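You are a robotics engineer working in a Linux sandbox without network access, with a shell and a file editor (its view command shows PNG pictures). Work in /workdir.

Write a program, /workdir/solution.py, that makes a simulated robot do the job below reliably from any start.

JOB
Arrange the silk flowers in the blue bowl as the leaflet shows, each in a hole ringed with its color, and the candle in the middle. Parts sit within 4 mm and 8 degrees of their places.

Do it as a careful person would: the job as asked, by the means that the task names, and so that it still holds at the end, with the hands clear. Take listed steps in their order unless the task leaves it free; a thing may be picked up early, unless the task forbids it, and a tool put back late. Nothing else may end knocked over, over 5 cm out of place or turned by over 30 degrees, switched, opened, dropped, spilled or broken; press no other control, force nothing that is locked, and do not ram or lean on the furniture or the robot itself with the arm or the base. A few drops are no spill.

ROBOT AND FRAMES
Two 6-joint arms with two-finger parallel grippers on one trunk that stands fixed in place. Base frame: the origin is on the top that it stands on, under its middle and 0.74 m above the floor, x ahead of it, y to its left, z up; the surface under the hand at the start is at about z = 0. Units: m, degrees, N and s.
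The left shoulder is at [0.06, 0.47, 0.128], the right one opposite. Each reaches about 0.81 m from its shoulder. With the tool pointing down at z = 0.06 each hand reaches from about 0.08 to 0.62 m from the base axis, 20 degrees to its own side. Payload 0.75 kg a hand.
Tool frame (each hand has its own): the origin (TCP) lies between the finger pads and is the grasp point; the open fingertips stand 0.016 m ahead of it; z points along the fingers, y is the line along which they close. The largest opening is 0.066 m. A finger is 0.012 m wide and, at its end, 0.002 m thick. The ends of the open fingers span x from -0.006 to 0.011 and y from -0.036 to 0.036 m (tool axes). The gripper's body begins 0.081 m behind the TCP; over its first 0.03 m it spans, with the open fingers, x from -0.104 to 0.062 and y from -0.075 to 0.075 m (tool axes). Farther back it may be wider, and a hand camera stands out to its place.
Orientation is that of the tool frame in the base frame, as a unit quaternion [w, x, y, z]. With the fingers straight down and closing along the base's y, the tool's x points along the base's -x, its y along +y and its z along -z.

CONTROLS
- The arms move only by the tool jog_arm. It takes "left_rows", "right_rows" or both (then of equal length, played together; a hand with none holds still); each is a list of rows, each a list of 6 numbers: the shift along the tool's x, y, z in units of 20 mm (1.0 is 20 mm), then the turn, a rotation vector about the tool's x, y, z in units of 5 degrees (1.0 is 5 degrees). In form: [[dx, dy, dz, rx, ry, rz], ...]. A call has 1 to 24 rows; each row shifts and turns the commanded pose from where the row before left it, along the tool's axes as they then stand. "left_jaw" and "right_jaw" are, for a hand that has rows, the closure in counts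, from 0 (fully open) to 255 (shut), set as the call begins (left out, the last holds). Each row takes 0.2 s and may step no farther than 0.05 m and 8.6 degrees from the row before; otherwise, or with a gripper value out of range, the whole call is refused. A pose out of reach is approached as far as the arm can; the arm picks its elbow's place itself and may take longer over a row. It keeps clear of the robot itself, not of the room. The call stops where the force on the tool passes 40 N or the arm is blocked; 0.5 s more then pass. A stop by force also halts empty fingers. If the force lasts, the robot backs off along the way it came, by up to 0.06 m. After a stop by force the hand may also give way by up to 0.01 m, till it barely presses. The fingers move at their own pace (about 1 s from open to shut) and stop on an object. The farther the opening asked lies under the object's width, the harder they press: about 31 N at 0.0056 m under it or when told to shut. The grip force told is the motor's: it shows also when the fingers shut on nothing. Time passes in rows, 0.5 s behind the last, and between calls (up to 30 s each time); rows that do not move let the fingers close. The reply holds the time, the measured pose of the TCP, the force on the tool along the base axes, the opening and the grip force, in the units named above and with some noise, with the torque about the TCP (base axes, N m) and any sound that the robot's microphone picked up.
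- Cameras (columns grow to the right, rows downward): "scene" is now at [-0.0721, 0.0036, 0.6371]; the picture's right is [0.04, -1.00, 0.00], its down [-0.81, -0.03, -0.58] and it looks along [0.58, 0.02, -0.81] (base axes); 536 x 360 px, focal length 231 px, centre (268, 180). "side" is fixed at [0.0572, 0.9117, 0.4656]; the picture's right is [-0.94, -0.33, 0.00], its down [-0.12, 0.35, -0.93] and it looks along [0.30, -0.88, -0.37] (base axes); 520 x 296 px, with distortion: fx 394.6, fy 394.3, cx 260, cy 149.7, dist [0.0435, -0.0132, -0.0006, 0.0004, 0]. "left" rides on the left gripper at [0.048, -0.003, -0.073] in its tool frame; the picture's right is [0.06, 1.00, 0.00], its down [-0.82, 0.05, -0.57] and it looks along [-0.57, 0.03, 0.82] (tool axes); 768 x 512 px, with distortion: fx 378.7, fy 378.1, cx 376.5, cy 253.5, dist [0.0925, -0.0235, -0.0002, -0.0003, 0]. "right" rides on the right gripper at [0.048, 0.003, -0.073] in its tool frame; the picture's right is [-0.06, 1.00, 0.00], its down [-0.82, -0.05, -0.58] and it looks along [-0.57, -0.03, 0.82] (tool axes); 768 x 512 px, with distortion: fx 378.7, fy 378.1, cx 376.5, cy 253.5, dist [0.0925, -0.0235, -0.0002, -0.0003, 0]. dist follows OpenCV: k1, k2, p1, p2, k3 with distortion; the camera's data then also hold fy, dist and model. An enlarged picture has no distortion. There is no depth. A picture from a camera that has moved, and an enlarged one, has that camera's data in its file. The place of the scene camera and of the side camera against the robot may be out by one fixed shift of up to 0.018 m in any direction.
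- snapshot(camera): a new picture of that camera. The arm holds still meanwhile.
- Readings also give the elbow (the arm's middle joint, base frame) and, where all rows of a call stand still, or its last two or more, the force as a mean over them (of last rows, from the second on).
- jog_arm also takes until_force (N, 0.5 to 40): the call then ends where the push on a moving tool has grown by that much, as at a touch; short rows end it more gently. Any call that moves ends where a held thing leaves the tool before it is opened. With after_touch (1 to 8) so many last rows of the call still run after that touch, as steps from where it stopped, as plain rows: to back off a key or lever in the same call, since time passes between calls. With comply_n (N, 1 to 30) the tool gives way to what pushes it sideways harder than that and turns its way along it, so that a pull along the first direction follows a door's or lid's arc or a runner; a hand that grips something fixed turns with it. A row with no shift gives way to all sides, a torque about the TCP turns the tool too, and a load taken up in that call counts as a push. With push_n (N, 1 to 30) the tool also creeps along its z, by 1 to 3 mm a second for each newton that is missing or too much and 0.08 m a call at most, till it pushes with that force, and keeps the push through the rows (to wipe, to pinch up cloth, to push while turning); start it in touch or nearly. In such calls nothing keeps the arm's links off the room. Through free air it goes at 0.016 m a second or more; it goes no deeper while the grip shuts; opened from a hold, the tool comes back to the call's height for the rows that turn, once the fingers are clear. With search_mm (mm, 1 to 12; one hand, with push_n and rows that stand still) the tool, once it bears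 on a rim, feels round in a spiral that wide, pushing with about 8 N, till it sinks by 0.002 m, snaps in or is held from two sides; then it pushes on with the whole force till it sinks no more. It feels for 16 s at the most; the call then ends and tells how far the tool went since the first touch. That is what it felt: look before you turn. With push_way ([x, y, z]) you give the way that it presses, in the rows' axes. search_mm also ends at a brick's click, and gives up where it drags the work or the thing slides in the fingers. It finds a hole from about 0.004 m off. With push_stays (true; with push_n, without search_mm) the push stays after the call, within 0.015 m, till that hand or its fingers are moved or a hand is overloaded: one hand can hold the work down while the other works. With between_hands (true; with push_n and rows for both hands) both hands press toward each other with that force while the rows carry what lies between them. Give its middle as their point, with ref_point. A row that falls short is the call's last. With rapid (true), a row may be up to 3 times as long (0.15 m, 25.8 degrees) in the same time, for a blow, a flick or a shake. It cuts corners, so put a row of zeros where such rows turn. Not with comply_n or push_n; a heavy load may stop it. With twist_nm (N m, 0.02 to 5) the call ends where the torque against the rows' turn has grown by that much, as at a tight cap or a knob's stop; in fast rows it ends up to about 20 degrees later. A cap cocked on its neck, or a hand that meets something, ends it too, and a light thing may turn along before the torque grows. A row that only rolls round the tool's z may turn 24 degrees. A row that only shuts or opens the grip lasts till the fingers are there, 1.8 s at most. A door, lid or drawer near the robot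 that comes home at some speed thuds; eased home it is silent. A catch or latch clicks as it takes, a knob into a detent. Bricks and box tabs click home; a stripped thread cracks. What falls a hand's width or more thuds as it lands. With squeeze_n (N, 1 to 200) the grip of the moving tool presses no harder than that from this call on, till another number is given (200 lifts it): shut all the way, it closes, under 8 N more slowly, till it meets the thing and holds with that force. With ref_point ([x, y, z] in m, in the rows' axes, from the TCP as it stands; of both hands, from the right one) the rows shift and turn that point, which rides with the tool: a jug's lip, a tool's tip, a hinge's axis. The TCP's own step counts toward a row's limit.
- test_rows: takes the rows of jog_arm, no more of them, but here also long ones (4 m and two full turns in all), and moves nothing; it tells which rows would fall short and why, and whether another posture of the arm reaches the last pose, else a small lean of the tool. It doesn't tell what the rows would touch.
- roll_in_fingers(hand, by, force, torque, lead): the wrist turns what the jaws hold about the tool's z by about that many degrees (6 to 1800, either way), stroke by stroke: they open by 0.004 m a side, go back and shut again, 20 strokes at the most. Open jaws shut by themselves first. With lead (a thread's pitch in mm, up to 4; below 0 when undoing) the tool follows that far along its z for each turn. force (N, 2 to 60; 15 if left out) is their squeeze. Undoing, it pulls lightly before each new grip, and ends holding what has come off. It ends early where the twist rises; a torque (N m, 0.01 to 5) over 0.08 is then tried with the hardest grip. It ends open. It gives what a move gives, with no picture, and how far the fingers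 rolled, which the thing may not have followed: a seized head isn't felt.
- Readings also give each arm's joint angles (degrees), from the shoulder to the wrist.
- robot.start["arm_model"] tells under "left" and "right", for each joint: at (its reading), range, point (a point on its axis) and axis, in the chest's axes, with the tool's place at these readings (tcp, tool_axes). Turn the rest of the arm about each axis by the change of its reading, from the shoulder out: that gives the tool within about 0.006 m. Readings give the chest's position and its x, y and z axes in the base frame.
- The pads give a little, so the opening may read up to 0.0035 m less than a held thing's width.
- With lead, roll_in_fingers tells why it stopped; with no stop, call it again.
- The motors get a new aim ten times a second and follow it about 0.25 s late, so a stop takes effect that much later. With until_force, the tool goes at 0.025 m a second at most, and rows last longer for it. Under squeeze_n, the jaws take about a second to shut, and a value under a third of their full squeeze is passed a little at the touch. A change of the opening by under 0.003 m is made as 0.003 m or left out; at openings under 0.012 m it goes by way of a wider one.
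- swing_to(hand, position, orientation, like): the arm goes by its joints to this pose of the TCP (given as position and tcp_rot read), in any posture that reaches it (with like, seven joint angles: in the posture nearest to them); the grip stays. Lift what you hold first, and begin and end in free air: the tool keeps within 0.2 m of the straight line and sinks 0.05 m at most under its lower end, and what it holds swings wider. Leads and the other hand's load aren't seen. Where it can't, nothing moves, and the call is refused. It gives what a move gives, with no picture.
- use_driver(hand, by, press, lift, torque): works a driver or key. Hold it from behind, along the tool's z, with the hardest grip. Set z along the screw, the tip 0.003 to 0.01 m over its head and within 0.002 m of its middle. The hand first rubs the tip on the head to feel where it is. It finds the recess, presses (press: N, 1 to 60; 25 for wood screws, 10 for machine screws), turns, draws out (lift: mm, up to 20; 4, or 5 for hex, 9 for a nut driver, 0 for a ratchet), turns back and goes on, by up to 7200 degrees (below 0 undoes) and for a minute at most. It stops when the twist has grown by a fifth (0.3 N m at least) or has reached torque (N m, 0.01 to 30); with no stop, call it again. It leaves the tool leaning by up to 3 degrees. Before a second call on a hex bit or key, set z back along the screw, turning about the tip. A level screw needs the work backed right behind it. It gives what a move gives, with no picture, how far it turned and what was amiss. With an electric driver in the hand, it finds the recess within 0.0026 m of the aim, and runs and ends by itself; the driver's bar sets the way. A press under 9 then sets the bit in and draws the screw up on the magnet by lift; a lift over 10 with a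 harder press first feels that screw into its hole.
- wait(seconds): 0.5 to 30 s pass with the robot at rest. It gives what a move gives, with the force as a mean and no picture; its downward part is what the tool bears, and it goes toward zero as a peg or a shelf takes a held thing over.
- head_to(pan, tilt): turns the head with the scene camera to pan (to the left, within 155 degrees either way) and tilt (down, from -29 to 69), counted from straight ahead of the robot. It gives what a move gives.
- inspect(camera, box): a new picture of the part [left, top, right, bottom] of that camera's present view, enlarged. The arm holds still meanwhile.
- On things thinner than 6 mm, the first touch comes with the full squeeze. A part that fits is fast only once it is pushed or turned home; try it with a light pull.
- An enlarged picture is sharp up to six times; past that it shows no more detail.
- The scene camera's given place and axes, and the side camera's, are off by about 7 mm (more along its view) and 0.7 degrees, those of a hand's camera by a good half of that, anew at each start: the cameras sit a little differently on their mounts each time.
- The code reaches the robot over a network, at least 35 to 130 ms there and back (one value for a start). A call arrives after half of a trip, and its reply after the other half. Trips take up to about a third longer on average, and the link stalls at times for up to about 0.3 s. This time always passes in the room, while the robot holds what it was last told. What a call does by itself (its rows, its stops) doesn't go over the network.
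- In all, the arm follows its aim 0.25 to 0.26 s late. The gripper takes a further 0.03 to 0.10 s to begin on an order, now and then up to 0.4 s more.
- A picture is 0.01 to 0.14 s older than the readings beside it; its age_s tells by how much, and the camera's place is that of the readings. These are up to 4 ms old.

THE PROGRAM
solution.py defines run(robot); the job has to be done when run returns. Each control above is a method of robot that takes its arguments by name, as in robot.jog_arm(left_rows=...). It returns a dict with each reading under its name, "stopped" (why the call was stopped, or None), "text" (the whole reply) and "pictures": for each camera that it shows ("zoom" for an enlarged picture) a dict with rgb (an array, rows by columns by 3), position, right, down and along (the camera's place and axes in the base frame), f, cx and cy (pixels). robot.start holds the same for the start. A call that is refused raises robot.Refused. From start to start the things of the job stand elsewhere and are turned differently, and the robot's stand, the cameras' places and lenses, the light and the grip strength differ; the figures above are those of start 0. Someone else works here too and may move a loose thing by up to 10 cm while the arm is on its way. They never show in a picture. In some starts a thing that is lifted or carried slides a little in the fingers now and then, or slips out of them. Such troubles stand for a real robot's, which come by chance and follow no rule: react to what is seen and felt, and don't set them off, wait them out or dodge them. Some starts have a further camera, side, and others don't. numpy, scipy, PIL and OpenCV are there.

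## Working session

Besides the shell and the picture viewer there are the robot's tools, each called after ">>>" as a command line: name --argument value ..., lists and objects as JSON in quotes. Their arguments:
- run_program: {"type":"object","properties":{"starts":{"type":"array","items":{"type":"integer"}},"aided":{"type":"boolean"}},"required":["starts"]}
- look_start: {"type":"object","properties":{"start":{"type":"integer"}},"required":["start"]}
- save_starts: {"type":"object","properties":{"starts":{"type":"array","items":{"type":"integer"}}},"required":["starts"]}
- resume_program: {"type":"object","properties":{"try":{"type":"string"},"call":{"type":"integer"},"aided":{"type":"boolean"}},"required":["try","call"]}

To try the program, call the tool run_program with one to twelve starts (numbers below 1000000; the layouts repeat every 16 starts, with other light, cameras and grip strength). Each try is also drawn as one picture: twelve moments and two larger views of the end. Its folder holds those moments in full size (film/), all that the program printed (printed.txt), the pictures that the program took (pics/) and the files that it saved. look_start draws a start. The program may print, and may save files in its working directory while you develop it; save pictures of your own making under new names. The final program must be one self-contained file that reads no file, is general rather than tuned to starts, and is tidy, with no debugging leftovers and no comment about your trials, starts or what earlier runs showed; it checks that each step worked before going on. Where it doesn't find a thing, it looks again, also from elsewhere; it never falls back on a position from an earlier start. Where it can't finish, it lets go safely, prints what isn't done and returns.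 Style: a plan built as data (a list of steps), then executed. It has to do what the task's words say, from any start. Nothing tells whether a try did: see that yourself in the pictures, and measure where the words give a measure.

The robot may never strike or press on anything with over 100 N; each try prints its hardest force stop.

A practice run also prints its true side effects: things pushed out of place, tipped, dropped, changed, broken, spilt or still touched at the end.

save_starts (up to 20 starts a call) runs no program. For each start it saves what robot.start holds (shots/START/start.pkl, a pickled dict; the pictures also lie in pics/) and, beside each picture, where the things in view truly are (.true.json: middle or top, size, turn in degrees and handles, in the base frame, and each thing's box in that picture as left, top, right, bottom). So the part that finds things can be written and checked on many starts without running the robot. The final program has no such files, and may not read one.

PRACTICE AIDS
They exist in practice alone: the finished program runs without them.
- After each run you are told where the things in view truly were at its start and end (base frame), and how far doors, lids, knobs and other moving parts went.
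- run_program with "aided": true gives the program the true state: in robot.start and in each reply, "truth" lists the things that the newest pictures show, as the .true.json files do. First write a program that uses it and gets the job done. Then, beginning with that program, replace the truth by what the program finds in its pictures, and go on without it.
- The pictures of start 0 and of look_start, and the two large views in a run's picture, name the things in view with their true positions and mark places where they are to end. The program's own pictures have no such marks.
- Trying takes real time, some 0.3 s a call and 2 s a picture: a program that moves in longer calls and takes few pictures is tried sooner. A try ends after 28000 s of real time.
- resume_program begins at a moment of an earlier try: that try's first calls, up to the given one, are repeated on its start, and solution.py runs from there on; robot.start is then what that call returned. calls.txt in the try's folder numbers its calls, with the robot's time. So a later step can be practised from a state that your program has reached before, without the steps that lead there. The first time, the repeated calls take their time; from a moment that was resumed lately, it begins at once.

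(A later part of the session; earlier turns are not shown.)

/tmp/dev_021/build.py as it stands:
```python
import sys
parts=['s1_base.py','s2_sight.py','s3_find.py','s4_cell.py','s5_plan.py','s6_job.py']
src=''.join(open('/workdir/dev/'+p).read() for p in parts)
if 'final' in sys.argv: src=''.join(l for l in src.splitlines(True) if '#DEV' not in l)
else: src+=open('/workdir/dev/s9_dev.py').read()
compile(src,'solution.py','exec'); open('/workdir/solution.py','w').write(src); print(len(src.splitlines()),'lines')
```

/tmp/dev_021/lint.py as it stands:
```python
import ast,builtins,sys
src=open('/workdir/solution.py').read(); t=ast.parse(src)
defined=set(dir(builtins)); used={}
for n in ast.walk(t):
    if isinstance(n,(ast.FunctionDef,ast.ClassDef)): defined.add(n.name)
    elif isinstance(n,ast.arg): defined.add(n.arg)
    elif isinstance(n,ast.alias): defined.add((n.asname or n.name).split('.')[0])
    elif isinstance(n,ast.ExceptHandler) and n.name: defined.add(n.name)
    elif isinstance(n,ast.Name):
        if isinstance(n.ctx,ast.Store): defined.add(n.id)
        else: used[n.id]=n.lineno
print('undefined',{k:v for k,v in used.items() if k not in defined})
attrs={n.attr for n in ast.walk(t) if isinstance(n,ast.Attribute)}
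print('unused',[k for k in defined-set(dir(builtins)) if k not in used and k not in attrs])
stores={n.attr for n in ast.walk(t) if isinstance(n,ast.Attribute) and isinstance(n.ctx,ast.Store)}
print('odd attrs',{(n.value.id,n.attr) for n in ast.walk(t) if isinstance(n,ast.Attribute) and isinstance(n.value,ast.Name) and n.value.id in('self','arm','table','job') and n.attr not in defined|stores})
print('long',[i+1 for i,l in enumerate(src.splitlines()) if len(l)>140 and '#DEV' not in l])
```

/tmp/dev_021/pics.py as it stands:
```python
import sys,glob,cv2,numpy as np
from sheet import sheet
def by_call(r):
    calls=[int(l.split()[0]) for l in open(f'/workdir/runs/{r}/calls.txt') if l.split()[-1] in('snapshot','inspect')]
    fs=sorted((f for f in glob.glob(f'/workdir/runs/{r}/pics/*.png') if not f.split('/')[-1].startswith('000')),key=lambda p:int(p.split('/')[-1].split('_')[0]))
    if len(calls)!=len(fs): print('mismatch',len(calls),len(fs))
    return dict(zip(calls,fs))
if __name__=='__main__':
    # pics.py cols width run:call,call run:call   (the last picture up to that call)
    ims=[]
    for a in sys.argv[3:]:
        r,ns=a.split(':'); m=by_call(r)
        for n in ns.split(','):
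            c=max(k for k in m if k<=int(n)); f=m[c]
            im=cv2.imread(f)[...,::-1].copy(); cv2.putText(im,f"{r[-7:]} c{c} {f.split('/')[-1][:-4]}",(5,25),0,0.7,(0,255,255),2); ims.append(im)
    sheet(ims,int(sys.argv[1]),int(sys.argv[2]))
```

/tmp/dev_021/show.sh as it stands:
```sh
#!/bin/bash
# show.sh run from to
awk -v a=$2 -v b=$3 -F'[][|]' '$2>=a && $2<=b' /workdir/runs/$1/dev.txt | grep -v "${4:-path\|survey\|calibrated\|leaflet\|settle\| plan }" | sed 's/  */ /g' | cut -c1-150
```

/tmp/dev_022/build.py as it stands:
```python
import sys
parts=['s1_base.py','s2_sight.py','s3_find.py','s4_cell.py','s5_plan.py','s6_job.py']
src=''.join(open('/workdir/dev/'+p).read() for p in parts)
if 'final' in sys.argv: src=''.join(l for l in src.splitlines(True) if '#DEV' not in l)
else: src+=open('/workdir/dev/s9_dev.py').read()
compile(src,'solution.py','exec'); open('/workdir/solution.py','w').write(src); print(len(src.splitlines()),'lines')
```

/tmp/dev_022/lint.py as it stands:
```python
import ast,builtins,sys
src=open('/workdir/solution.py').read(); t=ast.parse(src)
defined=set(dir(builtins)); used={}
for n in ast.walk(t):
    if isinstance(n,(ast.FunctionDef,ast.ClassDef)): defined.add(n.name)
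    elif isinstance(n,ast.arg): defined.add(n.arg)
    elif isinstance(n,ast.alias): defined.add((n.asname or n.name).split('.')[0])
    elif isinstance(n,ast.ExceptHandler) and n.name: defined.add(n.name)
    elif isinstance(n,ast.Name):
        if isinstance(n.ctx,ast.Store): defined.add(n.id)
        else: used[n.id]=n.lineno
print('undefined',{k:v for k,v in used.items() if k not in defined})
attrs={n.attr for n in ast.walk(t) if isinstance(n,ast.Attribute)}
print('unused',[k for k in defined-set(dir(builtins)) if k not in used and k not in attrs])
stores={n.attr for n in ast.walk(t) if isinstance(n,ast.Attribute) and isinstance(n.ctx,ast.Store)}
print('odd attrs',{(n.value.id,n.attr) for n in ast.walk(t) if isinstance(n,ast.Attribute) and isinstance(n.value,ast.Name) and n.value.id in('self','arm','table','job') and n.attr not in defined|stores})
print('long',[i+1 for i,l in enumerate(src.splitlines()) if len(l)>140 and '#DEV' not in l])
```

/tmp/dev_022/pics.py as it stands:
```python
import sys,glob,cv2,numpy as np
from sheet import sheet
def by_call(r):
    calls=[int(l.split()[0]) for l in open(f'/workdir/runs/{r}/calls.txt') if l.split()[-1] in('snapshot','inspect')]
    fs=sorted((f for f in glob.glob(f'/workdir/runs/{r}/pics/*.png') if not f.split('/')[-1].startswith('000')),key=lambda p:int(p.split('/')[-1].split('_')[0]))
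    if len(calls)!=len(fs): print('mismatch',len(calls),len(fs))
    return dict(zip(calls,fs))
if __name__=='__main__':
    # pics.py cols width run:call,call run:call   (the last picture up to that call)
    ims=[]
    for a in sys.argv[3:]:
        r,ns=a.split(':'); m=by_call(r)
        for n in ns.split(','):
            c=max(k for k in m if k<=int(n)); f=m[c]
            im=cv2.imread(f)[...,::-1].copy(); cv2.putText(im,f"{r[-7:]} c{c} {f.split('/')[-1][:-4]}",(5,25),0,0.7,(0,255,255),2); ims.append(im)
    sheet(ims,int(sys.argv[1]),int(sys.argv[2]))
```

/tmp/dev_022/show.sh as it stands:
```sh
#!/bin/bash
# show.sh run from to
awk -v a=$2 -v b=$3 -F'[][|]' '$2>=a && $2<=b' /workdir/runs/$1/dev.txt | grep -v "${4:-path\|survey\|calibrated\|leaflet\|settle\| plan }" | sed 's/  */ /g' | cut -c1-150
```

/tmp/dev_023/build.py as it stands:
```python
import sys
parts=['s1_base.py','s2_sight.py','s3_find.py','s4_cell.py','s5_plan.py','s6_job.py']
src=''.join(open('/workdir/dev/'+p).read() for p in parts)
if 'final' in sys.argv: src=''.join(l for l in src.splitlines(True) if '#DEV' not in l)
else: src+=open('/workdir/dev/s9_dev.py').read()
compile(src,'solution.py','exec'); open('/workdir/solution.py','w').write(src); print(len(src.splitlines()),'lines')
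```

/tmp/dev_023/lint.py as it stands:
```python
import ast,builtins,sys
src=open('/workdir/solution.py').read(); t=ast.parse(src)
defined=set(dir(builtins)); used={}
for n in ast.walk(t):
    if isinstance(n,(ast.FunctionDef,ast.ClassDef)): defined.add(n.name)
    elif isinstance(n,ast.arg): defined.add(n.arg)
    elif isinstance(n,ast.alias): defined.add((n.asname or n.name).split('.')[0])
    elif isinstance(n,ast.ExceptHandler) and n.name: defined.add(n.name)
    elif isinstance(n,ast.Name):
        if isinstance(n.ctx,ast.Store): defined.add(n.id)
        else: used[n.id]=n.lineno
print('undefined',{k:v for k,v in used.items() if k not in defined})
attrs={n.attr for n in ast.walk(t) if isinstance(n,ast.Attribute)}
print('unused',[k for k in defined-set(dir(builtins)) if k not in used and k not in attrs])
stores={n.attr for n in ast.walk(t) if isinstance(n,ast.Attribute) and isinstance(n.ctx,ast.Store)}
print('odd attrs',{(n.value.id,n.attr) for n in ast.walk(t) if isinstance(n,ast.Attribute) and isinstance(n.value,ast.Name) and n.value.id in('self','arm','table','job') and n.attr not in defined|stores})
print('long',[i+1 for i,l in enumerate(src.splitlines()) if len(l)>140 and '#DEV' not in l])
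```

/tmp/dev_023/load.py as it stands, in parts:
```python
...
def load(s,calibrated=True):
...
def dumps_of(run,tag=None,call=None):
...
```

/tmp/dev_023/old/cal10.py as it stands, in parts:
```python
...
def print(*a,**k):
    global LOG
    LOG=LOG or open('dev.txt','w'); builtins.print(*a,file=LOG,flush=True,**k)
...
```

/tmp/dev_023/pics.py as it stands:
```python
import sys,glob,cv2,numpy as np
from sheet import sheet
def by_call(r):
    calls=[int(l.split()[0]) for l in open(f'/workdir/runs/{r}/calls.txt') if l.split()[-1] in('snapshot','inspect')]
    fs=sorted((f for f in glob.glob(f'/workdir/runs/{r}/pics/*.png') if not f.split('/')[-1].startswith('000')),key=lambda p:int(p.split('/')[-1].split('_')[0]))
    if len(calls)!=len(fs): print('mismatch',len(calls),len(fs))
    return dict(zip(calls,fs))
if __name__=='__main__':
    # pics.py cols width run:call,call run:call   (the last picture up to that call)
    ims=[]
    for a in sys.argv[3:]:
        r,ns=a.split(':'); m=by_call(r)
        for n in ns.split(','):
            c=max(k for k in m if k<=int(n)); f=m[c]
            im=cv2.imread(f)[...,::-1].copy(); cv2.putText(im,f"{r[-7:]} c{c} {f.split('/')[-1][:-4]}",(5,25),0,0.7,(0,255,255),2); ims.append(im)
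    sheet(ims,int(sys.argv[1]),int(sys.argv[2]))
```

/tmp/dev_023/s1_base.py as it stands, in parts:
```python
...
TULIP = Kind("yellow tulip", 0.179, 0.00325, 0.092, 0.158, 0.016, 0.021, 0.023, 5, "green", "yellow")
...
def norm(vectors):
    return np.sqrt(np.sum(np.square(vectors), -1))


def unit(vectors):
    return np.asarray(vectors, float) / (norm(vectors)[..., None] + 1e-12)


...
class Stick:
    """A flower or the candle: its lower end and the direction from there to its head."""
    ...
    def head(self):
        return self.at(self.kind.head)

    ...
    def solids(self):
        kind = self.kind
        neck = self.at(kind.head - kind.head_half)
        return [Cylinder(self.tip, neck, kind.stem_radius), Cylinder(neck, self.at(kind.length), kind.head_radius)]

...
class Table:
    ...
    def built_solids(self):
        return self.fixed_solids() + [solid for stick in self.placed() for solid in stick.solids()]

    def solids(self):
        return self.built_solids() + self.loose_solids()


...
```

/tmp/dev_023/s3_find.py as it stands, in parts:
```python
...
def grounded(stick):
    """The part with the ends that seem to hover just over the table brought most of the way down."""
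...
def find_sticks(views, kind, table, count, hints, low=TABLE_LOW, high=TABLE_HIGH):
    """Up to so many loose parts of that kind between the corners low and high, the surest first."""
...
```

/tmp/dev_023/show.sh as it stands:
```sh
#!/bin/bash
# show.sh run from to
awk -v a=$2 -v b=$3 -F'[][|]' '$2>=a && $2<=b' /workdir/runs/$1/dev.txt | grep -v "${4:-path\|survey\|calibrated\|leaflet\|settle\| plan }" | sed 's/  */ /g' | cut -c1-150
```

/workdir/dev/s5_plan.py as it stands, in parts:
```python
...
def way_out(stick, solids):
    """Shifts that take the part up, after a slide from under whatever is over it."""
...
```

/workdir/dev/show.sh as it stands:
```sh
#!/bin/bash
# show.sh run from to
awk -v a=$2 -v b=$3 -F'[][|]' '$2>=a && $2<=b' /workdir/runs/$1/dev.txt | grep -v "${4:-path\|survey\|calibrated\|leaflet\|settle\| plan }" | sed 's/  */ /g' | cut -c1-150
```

View /workdir/runs/024_start105/film.png

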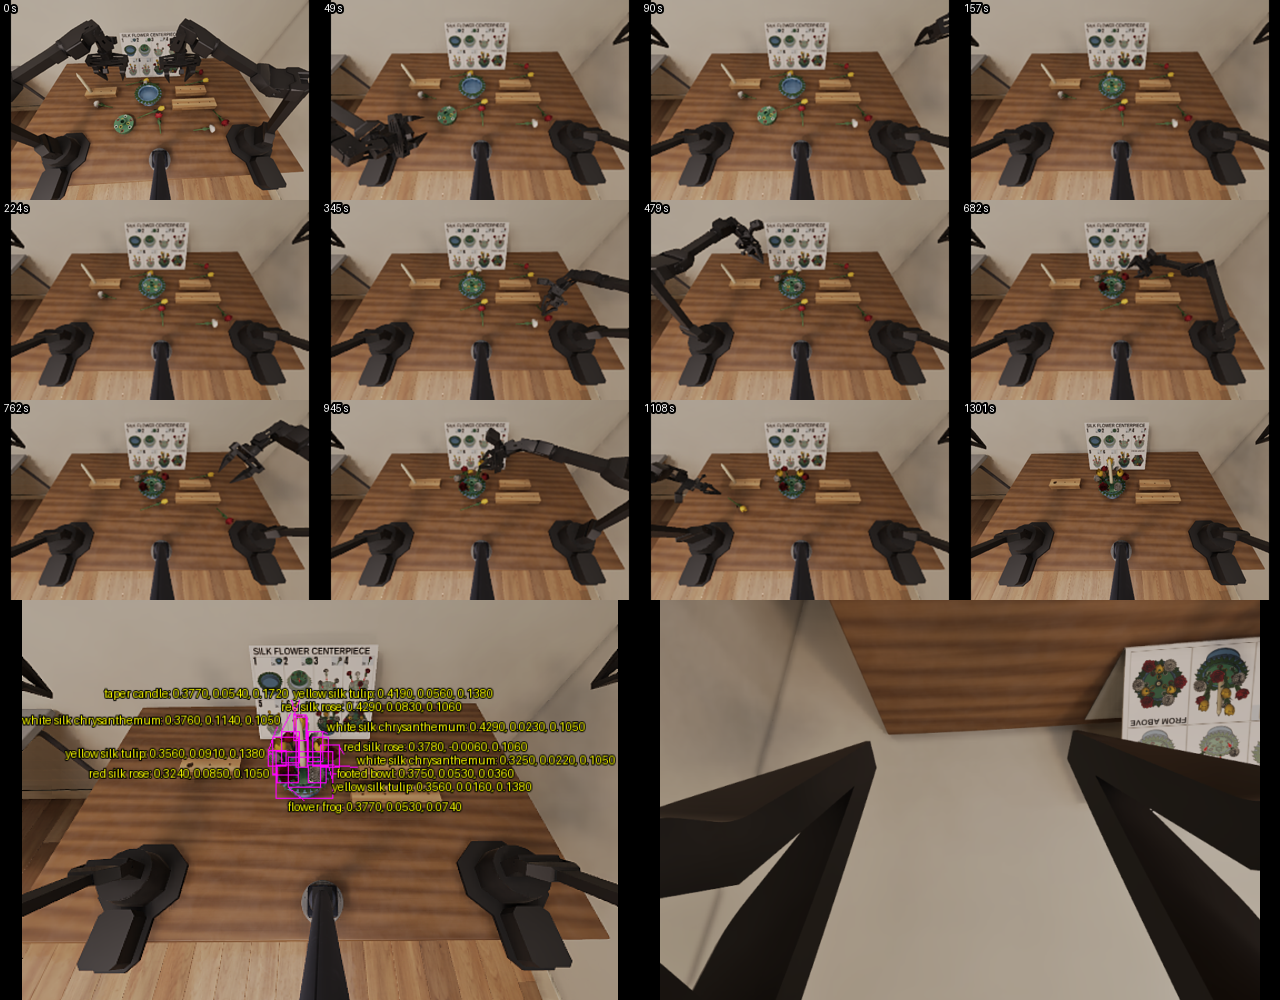

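```bash
cd /workdir/dev; ./show.sh 024_start111 405 455 "approach\|path\|survey\|shows\|review"; echo; ./show.sh 024_start99 56 125 "approach\|path\|survey\|shows\|review\|calibrated"
```

```text
[409|455|743s] in hand turned 1.2 grip [-2.6 0. -3.8] fit [0.9409 0.9641 0.5666] axis [-0.8757 0.0078 -0.4827]
[409|455|743s] held tulip mid [0.216 0.021 0.198] axis [0.64 0.02 0.77] fit [0.94 0.96 0.57] score 34 ERR [3.2 2.3 3.6] dtilt -0.5
[410|457|743s] track 2 [-0.2608 -0.181 0.0028] -0.0
[415|462|753s] advance -4 [-0.5 0.8 0.2] [-0.1 0.5 1.5] [-0.2 0.1 -0.1 -0.2 0.4 0.1] 0.9
[416|463|754s] advance 0 [ 0.4 0.2 -1.4] [0.6 0. 0.9] [ 0.1 -0.2 0.2 0.7 -0.4 -0.7] 0.3
[417|464|756s] advance 4 [-0.4 -0.2 -0.6] [1.1 0.1 1.1] [-0. -0.1 0.2 0.2 0. -0.3] 0.5
[418|465|757s] advance 8 [ 0.1 -0.2 1. ] [0.8 0. 1. ] [ 0. 0.1 -0. 0.2 0. -0.2] 0.4
[419|466|758s] advance 12 [-0.1 -0.4 -0.2] [0.7 0.6 1.6] [ 0. -0.1 0.1 -0. 0. -0. ] 1.0
[420|467|759s] advance 17 [0.3 0.2 0.6] [0.4 0. 1. ] [ 0. 0.1 -0.1 0. -0.1 0.1] 0.4
[421|468|760s] advance 22 [ 0.5 -0.1 0.4] [0.4 0.3 1.9] [ 0. 0.1 -0.1 0. 0. 0. ] 0.9
[422|469|762s] advance 26 [ 1.1 -0.3 -2.8] [ 0.3 -1.7 3. ] [ 0. -0.1 -0.3 -0.1 0.1 0.4] 2.0
[423|470|763s] advance 29 [ 1.5 -0.6 -5.8] [-0.9 -2.5 4.5] [ 0.1 -0.4 -0.1 0.5 -0.1 0.2] 3.5
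[423|470|763s] pushed 23.2 True [-0.9 -2.5 4.5] 0.0213
[425|472|767s] seated yellow tulip 270 frog [0.2407 0.2015 0.0789]
[426|473|767s] STEP set yellow tulip 2 0
[426|473|767s] plan yellow tulip take [3.3 3.4] put [4. 4.] both [[-inf, 7.1], [-inf, 7.3]]
[431|478|778s] close tulip mid [ 0.44 -0.268 0.014] axis [ 0.98 -0.15 0.13] fit [0.72 0.22 0.91] score 41 ERR [0.8 2.1 3.4] dtilt -2.4
[431|478|778s] close tulip mid [ 0.371 -0.212 0.013] axis [ 0.03 -0.99 0.1 ] fit [0.87 0.64 0.84] score 34 ERR [1.2 2.3 2.3] dtilt -0.6
[431|478|778s] plan yellow tulip take [3.5] put [4. 4.5] both [[-inf, 7.8]]
[431|478|778s] errand right lean 75 at 0.158 hole 150 [ 0.5069 -0.2781 0.0178]
[438|485|792s] advance -16 [-0.1 -0.6 -1.3] [-0.6 0.7 1. ] [-0.1 -0.2 0. 0. 0. -0.2] 0.2
[439|486|794s] advance -6 [-1. -0.2 -1.1] [ 0.2 -0.8 -0.2] [-0.1 0. -0.3 -0. 0.1 -0.3] -1.0
[440|487|795s] advance 0 [ 0.3 0.4 -0.2] [ 0. -1. -0.3] [ 0.1 -0.1 0.1 -0. -0.1 -0.2] -1.1
[440|487|795s] at grasp [ 0.3 0.4 -0.2] [ 0. -1. -0.3]
[441|488|797s] grip 0.0222 0.023
[442|489|802s] SOUND heard: thud
[448|497|815s] in hand turned 1.1 grip [-3.4 -0.3 -4.8] fit [0.9766 0.9943 0.6322] axis [-0.9705 0.0021 -0.2411]
[448|497|815s] held tulip mid [0.19 0.051 0.176] axis [ 0.67 -0.02 0.74] fit [0.98 0.99 0.63] score 35 ERR [2.3 1. 4.1] dtilt -0.6
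[449|499|815s] track 2 [-0.2488 -0.0934 0.0003] -0.001
[454|504|827s] advance -4 [ 0.1 -0.8 4. ] [ 0.1 -0.8 0.7] [-0.1 0.2 0.2 -0.1 -0.2 -0.3] -0.8
[455|505|828s] advance 0 [-0.3 -0.7 1.8] [0.4 2.3 1.4] [-0.1 0.2 -0.3 0.7 -0. -0.8] -0.1

[59|75|101s] recess [0.2461 0.088 0.0711] 0.9035717
[62|78|105s] frog by hand 6 [-0.8 0.6 -0.6] 0.4
[66|82|112s] advance -16 [ 0.9 0.3 -2.2] [ 1.1 -1.5 1.8] [-0.2 -0.5 0. 0.2 -0.1 -0.1] 0.7
[67|83|113s] advance -6 [ 0.2 -0.3 -0.6] [0.3 0. 2.3] [-0.2 -0.3 0.2 0.1 -0.2 -0.1] 1.2
[68|84|114s] advance 0 [ 0.7 -0.1 -0.1] [0.5 0. 0.5] [-0.2 -0.1 0.1 0.2 -0.3 -0.2] -0.6
[68|84|114s] at grasp [ 0.6 -0.4 -0.1] [0.5 0. 0.5]
[69|85|117s] grip 0.0272 0.0274
[72|89|122s] bowl under frog 7.799999713897705 7.800000000000001
[73|90|122s] frog by hand 4 [0.1 0.7 0.3] 2.0
[77|94|127s] frog by hand 4 [-0.2 0.1 -0.1] 0.2
[78|95|128s] advance -30 [ 0.2 0.1 -1.2] [-0.3 -0.2 -4.8] [ 0. -0.2 0.1 -0.1 -0.2 -0.1] 0.4
[79|96|130s] advance -24 [ 0.5 0.8 -1.8] [ 1.1 -0.2 -4.7] [-0. -0.2 -0.1 -0. -0.1 -0.2] 0.5
[80|97|131s] advance -18 [-0.6 -0.6 -2.7] [-2.5 0.7 -2.7] [ 0.1 -0.3 -0.1 -0. 0.3 0.2] 2.5
[81|98|132s] advance -11 [-2.7 -3.3 -2.3] [-5.3 4.6 1.6] [ 0.2 -0.4 0.2 0.2 0.8 0.3] 6.8
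[82|99|134s] advance -4 [-3.2 -3.1 -7.6] [-5. 8.4 13. ] [ 0.2 -0.9 -0.2 0.4 1.5 0.2] 18.2
[82|99|134s] frog down [-4.1 2.2 11.6] True [-5.4 9.1 18.2]
[84|101|136s] frog by hand 3 [ 0.8 -0.2 4.1] 0.7
[88|105|141s] frog by hand 4 [-0.2 0. 0. ] 0.5
[89|106|143s] advance -30 [ 0. -0.2 -0. ] [ 0.1 0.4 -4.4] [-0. -0.1 0.2 0. -0.2 0.2] 1.9
[90|107|144s] advance -24 [ 0.2 0.5 -0.3] [-0.7 -1. -4.2] [-0. 0.1 -0.2 0.1 0.1 0.2] 2.1
[91|108|146s] advance -18 [-0.3 0.5 -4.9] [-2.3 0.8 8.2] [-0.1 -0.2 -0.6 0.3 0.8 0.1] 14.5
[91|108|146s] frog down [-0.2 -0.6 22.9] True [-2. 1.5 14.5]
[93|110|148s] frog by hand 4 [ 0.1 0.1 -0.3] 1.3
[97|114|152s] frog by hand 4 [ 0. -0.5 0.1] 0.3
[98|115|154s] advance -30 [-0.2 -0.3 0.2] [-0.7 0.4 -4.7] [ 0. 0. -0. 0. 0.1 0.2] 0.0
[99|116|155s] advance -24 [-0.3 0.2 -0.2] [ 0. -0.1 -4. ] [-0. -0. 0. 0.1 -0.1 -0.2] 0.7
[100|117|156s] advance -18 [-1.7 -0.2 0.1] [ 0.3 -0.1 -2.5] [ 0.2 -0. 0.1 0.1 0. -0.1] 2.2
[101|118|158s] advance -11 [-2. -0.7 -4.4] [-1.7 3.2 6.3] [ 0.1 -0.3 -0.4 0.3 0.9 -0.3] 11.0
[102|119|159s] advance -4 [ -1.8 -0.8 -11.3] [-3.4 6.7 15.7] [ 0.1 -1.1 -0.7 0.3 1.5 -0.2] 20.4
[102|119|159s] frog down [-2. 0.1 15.3] True [-2.8 7. 20.4]
[104|121|161s] frog by hand 2 [-0.2 0.1 0.7] 1.3
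[104|121|161s] SETBACK Setback('the frog is not where it should be') 
[104|121|161s] STEP put the frog into the bowl 1
[108|125|170s] advance -90 [-1.2 0. -1.5] [ 0.9 -0.4 -5.7] [ 0.3 -0.3 -0.1 -0. 0.1 0.1] -0.7
[109|126|173s] advance -70 [-1.1 0. -1.1] [-0.1 0. -4.6] [ 0.3 -0.4 0.1 -0.1 -0.2 0.1] 0.4
[110|127|175s] advance -55 [-1. 0.6 -1.2] [-0.8 -1.2 -4.1] [ 0.2 -0.1 -0.2 0.1 0.2 0.1] 0.9
[111|128|177s] advance -40 [-1.1 0.6 0.5] [ 0. -0.6 -5.5] [ 0.2 0.1 0. 0.1 -0.2 -0.3] -0.5
[112|129|178s] advance -30 [-0.9 0.9 -0.7] [-0.3 -0.2 -5.3] [ 0.2 -0.2 0.1 0. -0.3 -0. ] -0.3
[113|130|180s] advance -24 [-0.4 -0.2 -0.1] [-0.2 -0.1 -4.7] [ 0. 0. -0.1 0.1 0.2 0.1] 0.3
[114|131|181s] advance -18 [-0.6 0.1 -0.5] [ 0.1 0.4 -3.9] [ 0.1 0. -0.2 0.1 0.3 0.1] 1.1
[115|132|182s] advance -11 [ 0.1 0.1 -0.5] [ 0.3 1. -4.5] [-0.1 -0.1 -0. 0.1 0. -0. ] 0.5
[116|133|184s] advance -4 [ 0.5 0.5 -0.8] [ 0.2 0.2 -2.3] [-0. -0.1 -0.1 -0.1 0. 0. ] 2.7
[117|134|185s] advance 2 [ 0.4 0.2 -2.6] [-1.9 1.4 4.5] [-0. -0.4 -0.2 -0.1 0.5 0. ] 9.5
[118|135|186s] advance 7 [ 0.3 0.3 -7.2] [-3.6 7.6 24.4] [-0.1 -1.1 -0.5 0. 1.4 0.1] 29.4
[124|141|199s] bowl [0.247 0.0883] 0.8969841859279534
[125|143|199s] frog [0.1669 0.2369 0.03 ] [0.1669 0.2366 0.0314] [ 0.0015 -0.0042 1. ] 8
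[125|143|199s] leaflet [0.5333 0.1388] 0.8565096732897636 holders [array([ 0.2619, -0.1796]), array([ 0.371 , -0.1804]), array([0.3768, 0.4397])]
```

```bash
cd /workdir/dev; for x in 100:214 100:231 100:329 103:255 103:306 104:340 104:569 105:258 105:682 106:253 97:329; do s=${x%:*}; c=${x#*:}; echo == $x; ./show.sh 024_start$s $((c-22)) $((c+16)) "approach\|path\|survey\|shows\|review\|track\|plan\|close\|errand\|STEP\|holder" | grep "in hand\|held\|pushed\|NOT IN" | cut -c1-150 ; done
```

```text
== 100:214
[203|234|372s] in hand turned 3.2 grip [ 1.3 0.3 -0.5] fit [0.9328 0.9451 0. ] axis [-0.9502 0.0063 -0.3116]
[203|234|372s] held chrys mid [ 0.316 -0.02 0.188] axis [ 0.47 -0.04 0.88] fit [0.93 0.95 0. ] score 32 ERR [ 2.9 -3.6 -4.8] dtilt -6.0
[214|246|387s] pushed 5.3 True [ 1.6 -6.2 8.6] 0.0342
[214|246|387s] NOT IN
[221|255|402s] in hand turned 9.4 grip [-2.5 -0.2 -2.6] fit [0.962 0.8763 0. ] axis [-0.9605 0.1497 -0.2344]
[221|255|402s] held chrys mid [0.31 0.026 0.201] axis [0.62 0.02 0.79] fit [0.96 0.88 0. ] score 31 ERR [ 6.5 -2.7 -1.7] dtilt -9.9
== 100:231
[214|246|387s] pushed 5.3 True [ 1.6 -6.2 8.6] 0.0342
[214|246|387s] NOT IN
[221|255|402s] in hand turned 9.4 grip [-2.5 -0.2 -2.6] fit [0.962 0.8763 0. ] axis [-0.9605 0.1497 -0.2344]
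[221|255|402s] held chrys mid [0.31 0.026 0.201] axis [0.62 0.02 0.79] fit [0.96 0.88 0. ] score 31 ERR [ 6.5 -2.7 -1.7] dtilt -9.9
[231|266|416s] pushed 2.9 True [ 1.1 -3.7 7.2] 0.0317
[231|266|416s] NOT IN
[237|274|431s] in hand turned 10.2 grip [-1.8 1. -5.4] fit [0.9967 0.9874 0.4778] axis [-0.9249 0.3217 -0.2024]
[237|274|431s] held chrys mid [0.264 0.187 0.169] axis [ 0.65 -0.49 0.58] fit [1. 0.99 0.48] score 35 ERR [ 5.9 -3. 0.7] dtilt -3.3
== 100:329
[319|362|584s] in hand turned 1.9 grip [-1.4 -0.2 6.1] fit [0.9662 0.9919 1. ] axis [-0.7261 -0.0196 -0.6873]
[319|362|584s] held rose mid [0.221 0.003 0.181] axis [0.59 0.18 0.79] fit [0.97 0.99 1. ] score 39 ERR [-2. -2.7 1.4] dtilt 0.1
[329|373|599s] pushed 2.1 True [-0.3 -3.1 6.4] 0.0331
[329|373|599s] NOT IN
[334|380|608s] in hand turned 4.1 grip [1.9 0.3 4.4] fit [0.9964 0.7573 1. ] axis [-0.7055 -0.0867 -0.7034]
[334|380|608s] held rose mid [ 0.135 -0.026 0.241] axis [ 0.77 -0.04 0.64] fit [1. 0.76 1. ] score 39 ERR [ 1.8 -4. 0.2] dtilt -4.0
== 103:255
[246|280|448s] in hand turned 2.1 grip [ 1.2 -0.6 0.6] fit [0.99 0.9383 0.6973] axis [ 0.956 -0.0009 -0.2933]
[246|280|448s] held chrys mid [ 0.279 -0.031 0.22 ] axis [ 0.45 -0.4 0.8 ] fit [0.99 0.94 0.7 ] score 37 ERR [-3.6 0.7 5.3] dtilt 0.1
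[255|290|460s] pushed -0.4 True [-2.1 -4.1 5.9] 0.0339
[255|290|460s] NOT IN
[260|297|472s] in hand turned 2.3 grip [0.8 0.5 0.7] fit [0.9985 1. 0.8648] axis [ 0.9643 -0.0267 -0.2636]
[260|297|472s] held chrys mid [ 0.243 -0.028 0.22 ] axis [ 0.31 -0.55 0.78] fit [1. 1. 0.86] score 39 ERR [-2.7 0.8 4. ] dtilt -1.0
== 103:306
[297|337|534s] in hand turned 3.0 grip [-0.5 1.1 -3.2] fit [0.9491 0.9757 0.1625] axis [-0.7108 -0.0516 -0.7015]
[297|337|534s] held rose mid [ 0.189 -0.094 0.204] axis [ 0.25 -0.74 0.63] fit [0.95 0.98 0.16] score 32 ERR [-0.5 -0.3 3.5] dtilt 1.0
[306|347|549s] pushed 0.5 True [-1. -1.1 5. ] 0.031
[306|347|549s] NOT IN
[311|354|559s] in hand turned 2.4 grip [-2.9 0.7 -0.9] fit [0.9161 0.9605 0. ] axis [-0.7384 -0.0397 -0.6732]
[311|354|559s] held rose mid [ 0.359 -0.045 0.181] axis [ 0.32 -0.47 0.83] fit [0.92 0.96 0. ] score 31 ERR [-0.9 0.7 3.4] dtilt 2.3
== 104:340
[331|376|606s] in hand turned 0.2 grip [ 0.8 0.6 -0.4] fit [0.9725 1. 0. ] axis [-0.8681 0.001 -0.4964]
[331|376|606s] held rose mid [0.41 0.01 0.144] axis [0.58 0.2 0.79] fit [0.97 1. 0. ] score 33 ERR [ 6.4 -0.2 1.4] dtilt 0.7
[340|386|618s] pushed 1.9 True [-1.4 -4.4 6.1] 0.0325
[340|386|618s] NOT IN
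[345|393|628s] in hand turned 1.4 grip [ 0.5 -0.1 -0.3] fit [0.9951 0.9986 1. ] axis [-0.8774 -0.0146 -0.4796]
[345|393|628s] held rose mid [0.359 0.015 0.224] axis [ 0.28 -0.49 0.82] fit [1. 1. 1.] score 41 ERR [ 5.7 -1. 4.5] dtilt -1.5
== 104:569
[556|619|1027s] in hand turned 3.0 grip [-0.4 -0.6 0.6] fit [0.933 0.9583 0.9122] axis [0.9986 0.0197 0.0488]
[556|619|1027s] held tulip mid [0.343 0.079 0.206] axis [0.26 0.06 0.96] fit [0.93 0.96 0.91] score 37 ERR [ 5.8 -0.3 4.3] dtilt -0.6
[569|633|1047s] pushed 15.7 True [0.4 1. 1.8] 0.0232
[569|633|1047s] NOT IN
[574|640|1057s] in hand turned 1.7 grip [-1.7 0. -1.1] fit [0.9888 0.98 0.9999] axis [0.999 0.037 0.0239]
[574|640|1057s] held tulip mid [ 0.392 -0.038 0.249] axis [ 0.23 -0.01 0.97] fit [0.99 0.98 1. ] score 38 ERR [ 5.3 -0.7 3.2] dtilt -0.5
== 105:258
[246|280|448s] in hand turned 6.6 grip [ 5.9 -1.5 8.3] fit [0.9103 0.9878 0.822 ] axis [-0.5455 0.1 -0.8321]
[246|280|448s] held chrys mid [ 0.308 -0.04 0.214] axis [0.72 0.15 0.67] fit [0.91 0.99 0.82] score 42 ERR [ 4.7 -0.6 4.3] dtilt -6.4
[258|293|465s] STOPPED stopped in row 3 (left hand): the held thing left the tool; the commanded pose is now the measured one
[258|293|465s] NOT IN
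[264|301|477s] in hand turned 46.5 grip [-7.2 0.3 -1.1] fit [-0.5201 0.16 -0.2115] axis [ 0.1906 -0.1509 -0.97 ]
[264|301|477s] held chrys mid [0.352 0.144 0.248] axis [0.4 0.77 0.5 ] fit [-0.52 0.16 -0.21] score -15 ERR [-23.5 30.4 143. ] dtilt 32.9
== 105:682
[671|747|1204s] in hand turned 2.6 grip [ 4.3 -0.3 0.7] fit [0.9991 1. 0. ] axis [-0.6756 -0.0096 -0.7372]
[671|747|1204s] held candl mid [0.43 0.239 0.176] axis [0.26 0.62 0.75] fit [1. 1. 0.] score 27 ERR [ 4.8 0.7 -0.4] dtilt 0.8
[682|759|1229s] pushed -0.1 True [ 1.8 -1.2 6.6] 0.0135
[682|759|1229s] NOT IN
[688|767|1245s] in hand turned 0.2 grip [ 5. -0.1 1.3] fit [0.9806 0.9929 0. ] axis [-0.6736 -0.0096 -0.739 ]
[688|767|1245s] held candl mid [0.29 0.155 0.211] axis [0.61 0.26 0.75] fit [0.98 0.99 0. ] score 30 ERR [1.7 0.5 1. ] dtilt -0.2
== 106:253
[243|277|442s] in hand turned 2.0 grip [-2.9 0.7 1.6] fit [0.9546 0.9979 0.804 ] axis [-0.7309 -0.0054 -0.6825]
[243|277|442s] held chrys mid [0.363 0.174 0.162] axis [ 0.66 -0.21 0.72] fit [0.95 1. 0.8 ] score 37 ERR [-2.3 -1.4 0.9] dtilt 2.8
[253|288|456s] pushed 3.7 True [-3.3 5.3 7.3] 0.0357
[253|288|456s] NOT IN
[258|295|467s] in hand turned 1.9 grip [-1. 0. -1.3] fit [0.987 0.9993 0.1547] axis [-0.7081 -0.0066 -0.706 ]
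[258|295|467s] held chrys mid [0.398 0.207 0.183] axis [0.06 0.56 0.83] fit [0.99 1. 0.15] score 34 ERR [-3.3 -0.4 1.7] dtilt -1.1
== 97:329
[318|358|568s] in hand turned 3.7 grip [-2.1 0.9 -0.7] fit [0.9943 0.9793 1. ] axis [ 0.6657 0.0326 -0.7455]
[318|358|568s] held rose mid [0.109 0.239 0.173] axis [0.42 0.61 0.67] fit [0.99 0.98 1. ] score 38 ERR [6.1 0.1 1.4] dtilt -3.1
[329|370|585s] pushed 4.9 True [-3.5 -0.2 7.4] 0.0321
[329|370|585s] NOT IN
[336|379|602s] in hand turned 6.9 grip [-3.6 -0.1 -0.6] fit [0.9995 1. 1. ] axis [ 0.702 0.138 -0.6986]
[336|379|602s] held rose mid [0.129 0.319 0.159] axis [0.25 0.78 0.57] fit [1. 1. 1.] score 37 ERR [7.1 0.8 1.9] dtilt -1.8
```

```bash
cd /workdir/dev; ./show.sh 024_start111 455 500 "approach\|path\|survey\|shows\|review\|advance"; python pics.py 3 600 024_start111:429,431,434,466,468,470
```

```text
[462|512|836s] pushed 23.2 True [-0.1 1.7 3.6] 0.0222
[464|514|840s] seated yellow tulip 150 frog [0.2407 0.2015 0.0789]
[465|515|840s] STEP set yellow tulip 3 0
[465|515|840s] plan yellow tulip take [4.] put [4.] both [[-inf]]
[471|521|852s] holder [ 0.324 -0.128] moved [ 1.6 -1.1] 0.2 ERR [4.2 1.8]
[471|521|852s] close tulip mid [ 0.388 -0.175 0.013] axis [-0.1 -0.99 0.09] fit [0.98 0. 0.88] score 35 ERR [3.1 1.8 2. ] dtilt 0.1
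[471|521|852s] plan yellow tulip take [3.4] put [4.] both [[-inf]]
[471|521|852s] errand right lean 45 at 0.158 hole None [ 0.3814 -0.2431 0.0167]
[480|530|868s] at grasp [ 0.3 0.6 -0. ] [-2.5 -0.3 1.2]
[481|531|870s] grip 0.0225 0.023
[496|546|900s] plan yellow tulip take [3.6] put [4.] both [[7.1]]
```

View /tmp/a.png

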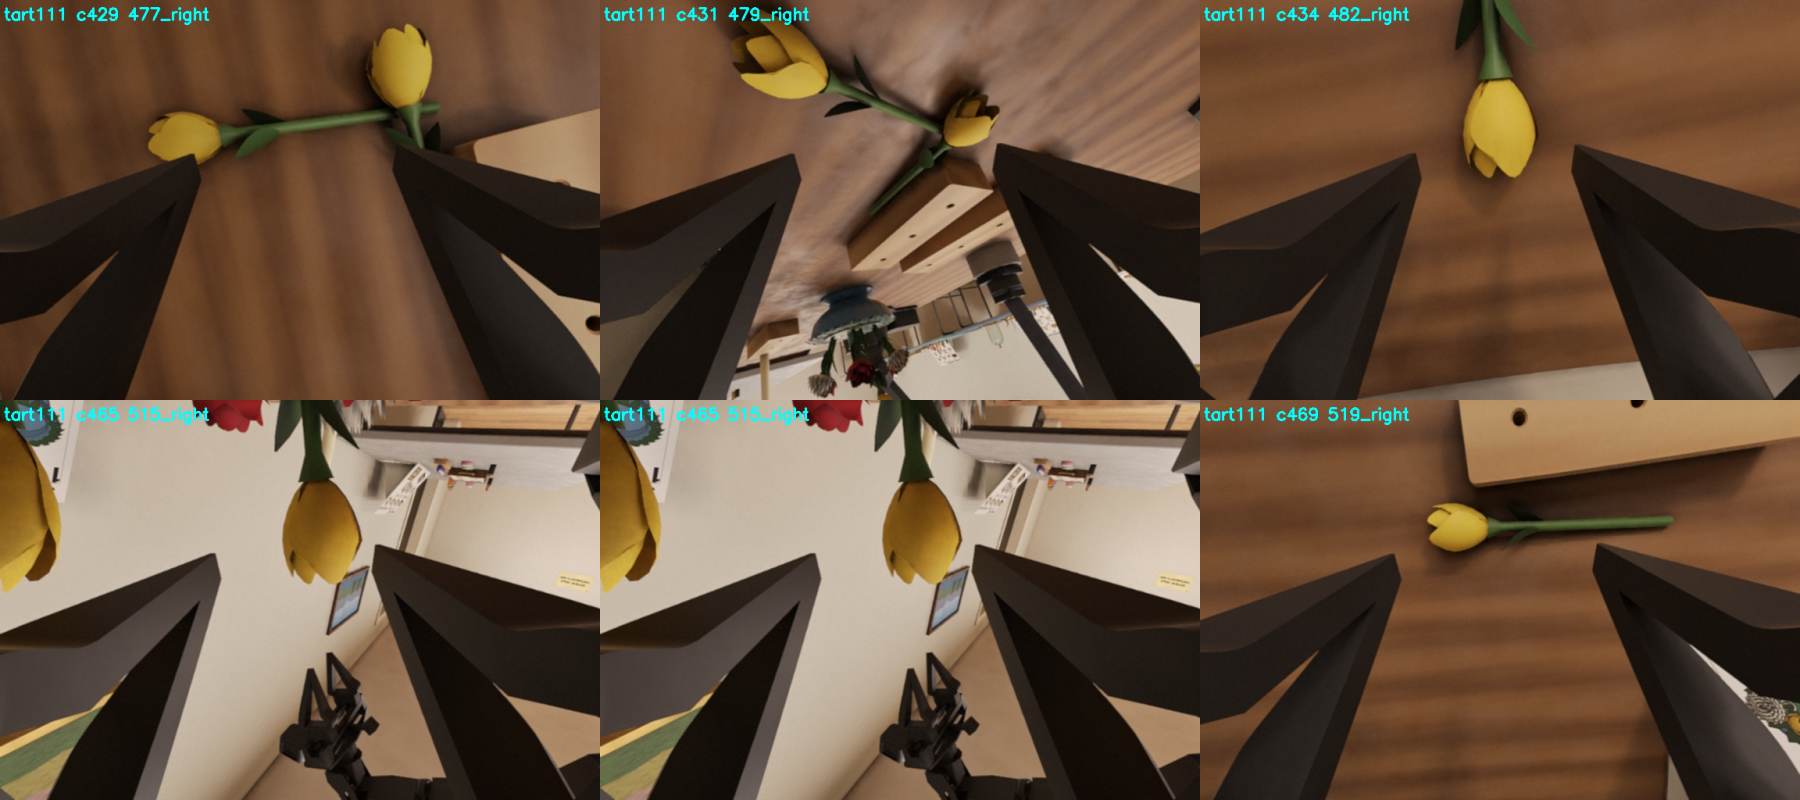

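```bash
cd /workdir/dev; cat load.py | head -60; cat > /tmp/t.py <<'E'
exec(open('/workdir/dev/load.py').read())
A=Stick(TULIP,np.zeros(3),unit([0.98,-0.15,0.13])); A.tip=np.array([0.5069,-0.2781,0.0178])-unit([0.98,-0.15,0.10])*0.158; A.axis=unit([0.98,-0.15,0.10])
B=Stick(TULIP,np.zeros(3),unit([0.03,-0.99,0.1])); B.tip=np.array([0.371,-0.212,0.013])-B.axis*0.0895
print(A.tip,B.tip,B.head)
print(way_out(A,B.solids()))
E
python /tmp/t.py; sed -n 486,492p /workdir/runs/024_start111/calls.txt
```

```text
import os,pickle,time,json,sys; sys.path.insert(0,'/workdir/dev'); os.chdir('/workdir/dev')
PARTS=['s1_base.py','s2_sight.py','s3_find.py','s4_cell.py','s5_plan.py','s6_job.py']
exec(compile(''.join(open(p).read() for p in PARTS),'parts','exec'))
np.set_printoptions(precision=1,suppress=True,linewidth=190)
VERBOSE=False
def log(*a):
    if VERBOSE: print(*a)
def log_sticks(*a): pass
from sheet import sheet
class R: pass
def robot_of(s):
    r=R(); r.start=pickle.load(open(f'../shots/{s}/start.pkl','rb')); return r
def table_of(D):
    tb=Table()
    for t in D['truth']:
        p=np.array(t['centre']); n=t['name']
        if 'bowl' in n: tb.bowl=p[:2]
        elif 'frog' in n: tb.frog=pose(rot_z(np.radians(t['yaw'])),[*p[:2],0.03])
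        elif 'holder' in n: tb.holders.append(Box(pose(rot_z(np.radians(t['yaw'])),p),t['size']))
        elif 'leaflet' in n: tb.leaflet=pose(rot_z(np.radians(t['yaw']+90)),[*p[:2],0])@shift(-0.0965)
    return tb
def load(s,calibrated=True):
    D=pickle.load(open(f'../data/col{s}.pkl','rb')); r=robot_of(s)
    arms=[Arm(r,n) for n in ('left','right')]; cams={a.name:Camera(r,a.name,a) for a in arms}; cams['scene']=Camera(r,'scene')
    if calibrated:
        for a,o in zip(arms,D['offset']): a.offset=o
        for n,c in cams.items(): c.error=D['error'][n]
    V=[]
    for x in D['rec']:
        g=x['given']; v=View(cams[x['cam']],dict(rgb=cv2.imdecode(x['rgb'],1),right=g[:3,0],down=g[:3,1],along=g[:3,2],position=g[:3,3],f=x['focal'][0],fy=x['focal'][1],cx=x['centre'][0]+.5,cy=x['centre'][1]+.5,dist=x['bend']),[]); v.tag=x['tag']
        v.blockers=list(ROBOT_SOLIDS)
        for a,q,o in zip(arms,x['q'],x['opening']): v.blockers+=finger_solids(a.forward(q+a.offset),o) if a.name==x['cam'] else a.solids(q+a.offset,o)
        V.append(v)
    return D,V,table_of(D),cams

STATE=dict(calls=0)
def dump(*a): pass
def log_holders(*a): pass
def dumps_of(run,tag=None,call=None):
    from pics import by_call
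    m=by_call(run); f=open(f'../runs/{run}/dumps.pkl','rb')
    def real(x):
        if isinstance(x,list): return [real(v) for v in x]
        if isinstance(x,tuple) and x and isinstance(x[0],str):
            if x[0]=='#kind': return KINDS[x[1]]
            if x[0]=='#hole': return HOLES[x[1]]
            if x[0]=='#obj':
                o=object.__new__(globals()[x[1]]); o.__dict__.update({k:real(v) for k,v in x[2].items()}); return o
            _,name,c,frame,given,tone,bl=x
            p=m[c]; j=json.load(open(p[:-4]+'.json')); j['rgb']=cv2.imread(p)[...,::-1].copy()
            cam=R(); cam.name=name; cam.table_tone=tone; cam.locate=lambda g:frame
            v=View(cam,j,real(bl)); v.call=c; return v
        return x
    while True:
        try: d=pickle.load(f)
        except EOFError: return
        if (tag is None or d['tag']==tag) and (call is None or d['call']==call): yield {k:real(v) if k in('views','table','extra') else v for k,v in d.items()}
[ 0.4 -0.3  0. ] [ 0.4 -0.1  0. ] [ 0.4 -0.3  0. ]
[[0.  0.  0. ]
 [0.  0.  0. ]
 [0.  0.  0.1]]
486 884.0 s jog_arm
487 886.4 s jog_arm
488 887.8 s jog_arm
489 888.9 s jog_arm
490 890.1 s jog_arm
491 891.5 s jog_arm
492 892.8 s jog_arm
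```

```bash
cd /workdir/dev; cat > /tmp/t.py <<'E'
exec(open('/workdir/dev/load.py').read())
np.set_printoptions(precision=4)
d=next(dumps_of('024_start111','close',431)); tb=d['table']; st=d['extra']
print([(t['name'],t['centre'],t['yaw'],t['tilt']) for t in d['truth'] if 'tulip' in t['name']])
found=find_sticks(d['views'],TULIP,tb,3,[st],st.head[:2]-.13,st.head[:2]+.13)
for s in found+[x for x in tb.loose if x.kind is TULIP]: print(s.tip,s.head,s.fit)
A=grounded(found[0]); print(A.tip,A.head)
for B in [x for x in tb.loose if x.kind is TULIP and x is not st and norm(x.head-A.head)>0.03]+found[1:]:
    print('B',B.head,way_out(A,tb.built_solids()+B.solids())[0])
E
python /tmp/t.py
```

```text
[('yellow silk tulip', [0.238, 0.159, 0.138], 145.0, 15), ('yellow silk tulip', [0.439, -0.27, 0.011], 83.0, 85), ('yellow silk tulip', [0.37, -0.214, 0.011], 2.0, 85)]
[ 0.3519 -0.2546  0.0028] [ 0.5068 -0.2781  0.0233] [0.7193 0.2163 0.9142]
[ 0.3654 -0.1184  0.0027] [ 0.3725 -0.2757  0.0161] [0.8176 0.5996 0.7869]
[ 0.3708 -0.1232  0.0034] [ 0.3744 -0.2802  0.0209] [0.8764 0.7503 0.8657]
[ 0.3549 -0.2578  0.0097] [ 0.5112 -0.2783  0.021 ] [0.6709 0.7874 0.963 ]
[ 0.3513 -0.2545  0.0027] [ 0.5068 -0.2781  0.0178]
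B [ 0.3744 -0.2802  0.0209] [0.0354 0.0354 0.002 ]
B [ 0.3725 -0.2757  0.0161] [0.0354 0.0354 0.002 ]
```

```bash
cd /workdir/dev; python build.py final; python lint.py; grep -n -i "log(\|log_\|dump\|STATE\|pickle\|open(\|truth\|debug\|trial\|start [0-9]\|earlier run" /workdir/solution.py | head; grep -n "#" /workdir/solution.py | grep -v "# ----" | cut -c1-170; cp /workdir/solution.py /tmp/final_025.py
```

```text
2106 lines
undefined {}
unused ['_', 'run']
odd attrs set()
long []
640:    red, green, blue = np.moveaxis(np.log(cv2.GaussianBlur(rgb.astype(np.float32), (0, 0), 0.7) + 6), -1, 0)
776:    redness = np.log(rgb[..., 0] / rgb[..., 1])
906:        trials = best + RNG.normal(size=(count, len(spread))) @ scatter.T
907:        trials[0] = best
908:        elite = trials[np.argsort(score(trials))[-count // 8:]]
38:    bare: float          # the stem has no leaves up to here
39:    head: float          # middle of the head, where the part is held
41:    head_half: float     # half of the head's length
42:    grip_width: float    # opening that is read when the head is held
43:    lying_slope: float   # rise of the axis, in degrees, when the part lies on the table
242:    fit: np.ndarray = None    # how well its stem, its lower end and its head fit the pictures (0 to 1)
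283:    bowl: np.ndarray = None      # x and y of its middle
284:    frog: np.ndarray = None      # frame of its top
285:    leaflet: np.ndarray = None   # frame at the middle of its lower edge, x pointing behind it
289:    tried: set = field(default_factory=set)    # holes into which a part has been pushed, with or without success
330:JOINT_LOW = np.radians([-60, -60, 28, -168, 14, -168])     # inside the real ranges and off the singular postures
335:EMPTY = 0.002    # fingers that are shut further than this hold nothing
337:FAST, BRISK, CAREFUL, SLOW, CREEP = 0.045, 0.015, 0.01, 0.006, 0.003    # the tool's way in one row
338:SLACK = np.radians([0.28, 0.62, 0.1, 0.1, 0.1, 0.2])     # friction makes a joint trail its command by at least this
340:PAD = np.array([0.002, 0.0, 0.003])    # where a held thing's axis should pass, in the tool frame
342:# Balls that cover a finger (x, y beyond the pad, z, radius) and the rest of the hand (x, y, z, radius).
497:        self.offset = np.zeros(6)    # true minus read joint angles
498:        self.heading = np.zeros(6)   # which way each joint went last
499:        self.lag = np.zeros(6)       # how far the joints trail beyond their slack, from sag and friction
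501:        self.load = None             # balls that cover what the hand holds
502:        self.astray = True           # the pose that the robot aims at is only roughly known
653:# Each colour is the least of its conditions on the tones, which are counted from those of the table's wood.
669:        self.error = np.zeros(6)    # true mount against the given one
832:FLAT_SPREAD = np.array([0.05, 0.05, 0.0005, 0.002, 0.002, 0.5])    # how well a frog that stands on something is known
975:RECESS_RADIUS = 0.0563    # where the dark wall of the bowl's recess meets its light chamfer
1237:HEAD_AIMS = ((0, 58), (14, 54), (-14, 54))    # pan and tilt: the usual aim of the head, then two others
1238:ABOVE_FINGERS = np.radians(17)                # a hand camera looks at things this far above its picture's middle
1239:LOOSE_SPREAD = np.array([0.02, 0.02, 0.02, 0.2, 0.2, 0.5])    # how well a frog is known that may be tilted
1535:BACK_OFF = np.array([0.0, 0.025, 0.05])    # along the tool, from a part that the open fingers are round
1536:OVER_MOUTH = 0.035                         # a part starts on its way into a hole this far over it
1537:GOOD_ENOUGH = 5.0                          # least score of a pick and a put together, of 8 at best
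1544:    at: float        # where along the part
1545:    lean: float      # angle between the tool and the part's axis; above zero the stem points to the camera's side
1546:    ahead: float     # how much nearer to the fingertips than usual
1548:    width: float     # opening that should be read
1655:        sunk = max(0, stick.kind.head_radius + 0.001 - stick.head[2])    # it can't be: the table is that much lower there
1775:CUP_WIDTH = 0.0274    # opening that is read when the frog is held by its cup
1777:DESCENT = np.array([0.03, 0.024, 0.018, 0.011, 0.004, -0.002, -0.007, -0.012, -0.017])    # heights over a resting place
1778:CLOSING_IN = np.array([-0.016, -0.006, 0.0])                                            # along the tool, to a grip
1779:ENTRY = np.array([-0.004, 0.0, 0.004, 0.008, 0.012, 0.017])                             # depths under a hole's mouth
1780:HOMING = np.array([-0.006, -0.002, 0.001, 0.004, 0.007, 0.01, 0.013])                  # depths past its bottom
1781:AIMS = 0.003 * np.vstack([np.zeros((2, 3)), direction(np.radians([0, 180, 90, 270]))])    # round a hole that is missed
1787:        self.put_back = None    # sets down what is held
1788:        self.way_back = None    # the arm that is in a tight place, and the postures that take it out
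1789:        self.whim = 0.0         # after a setback, choices are shaken up by this much
```

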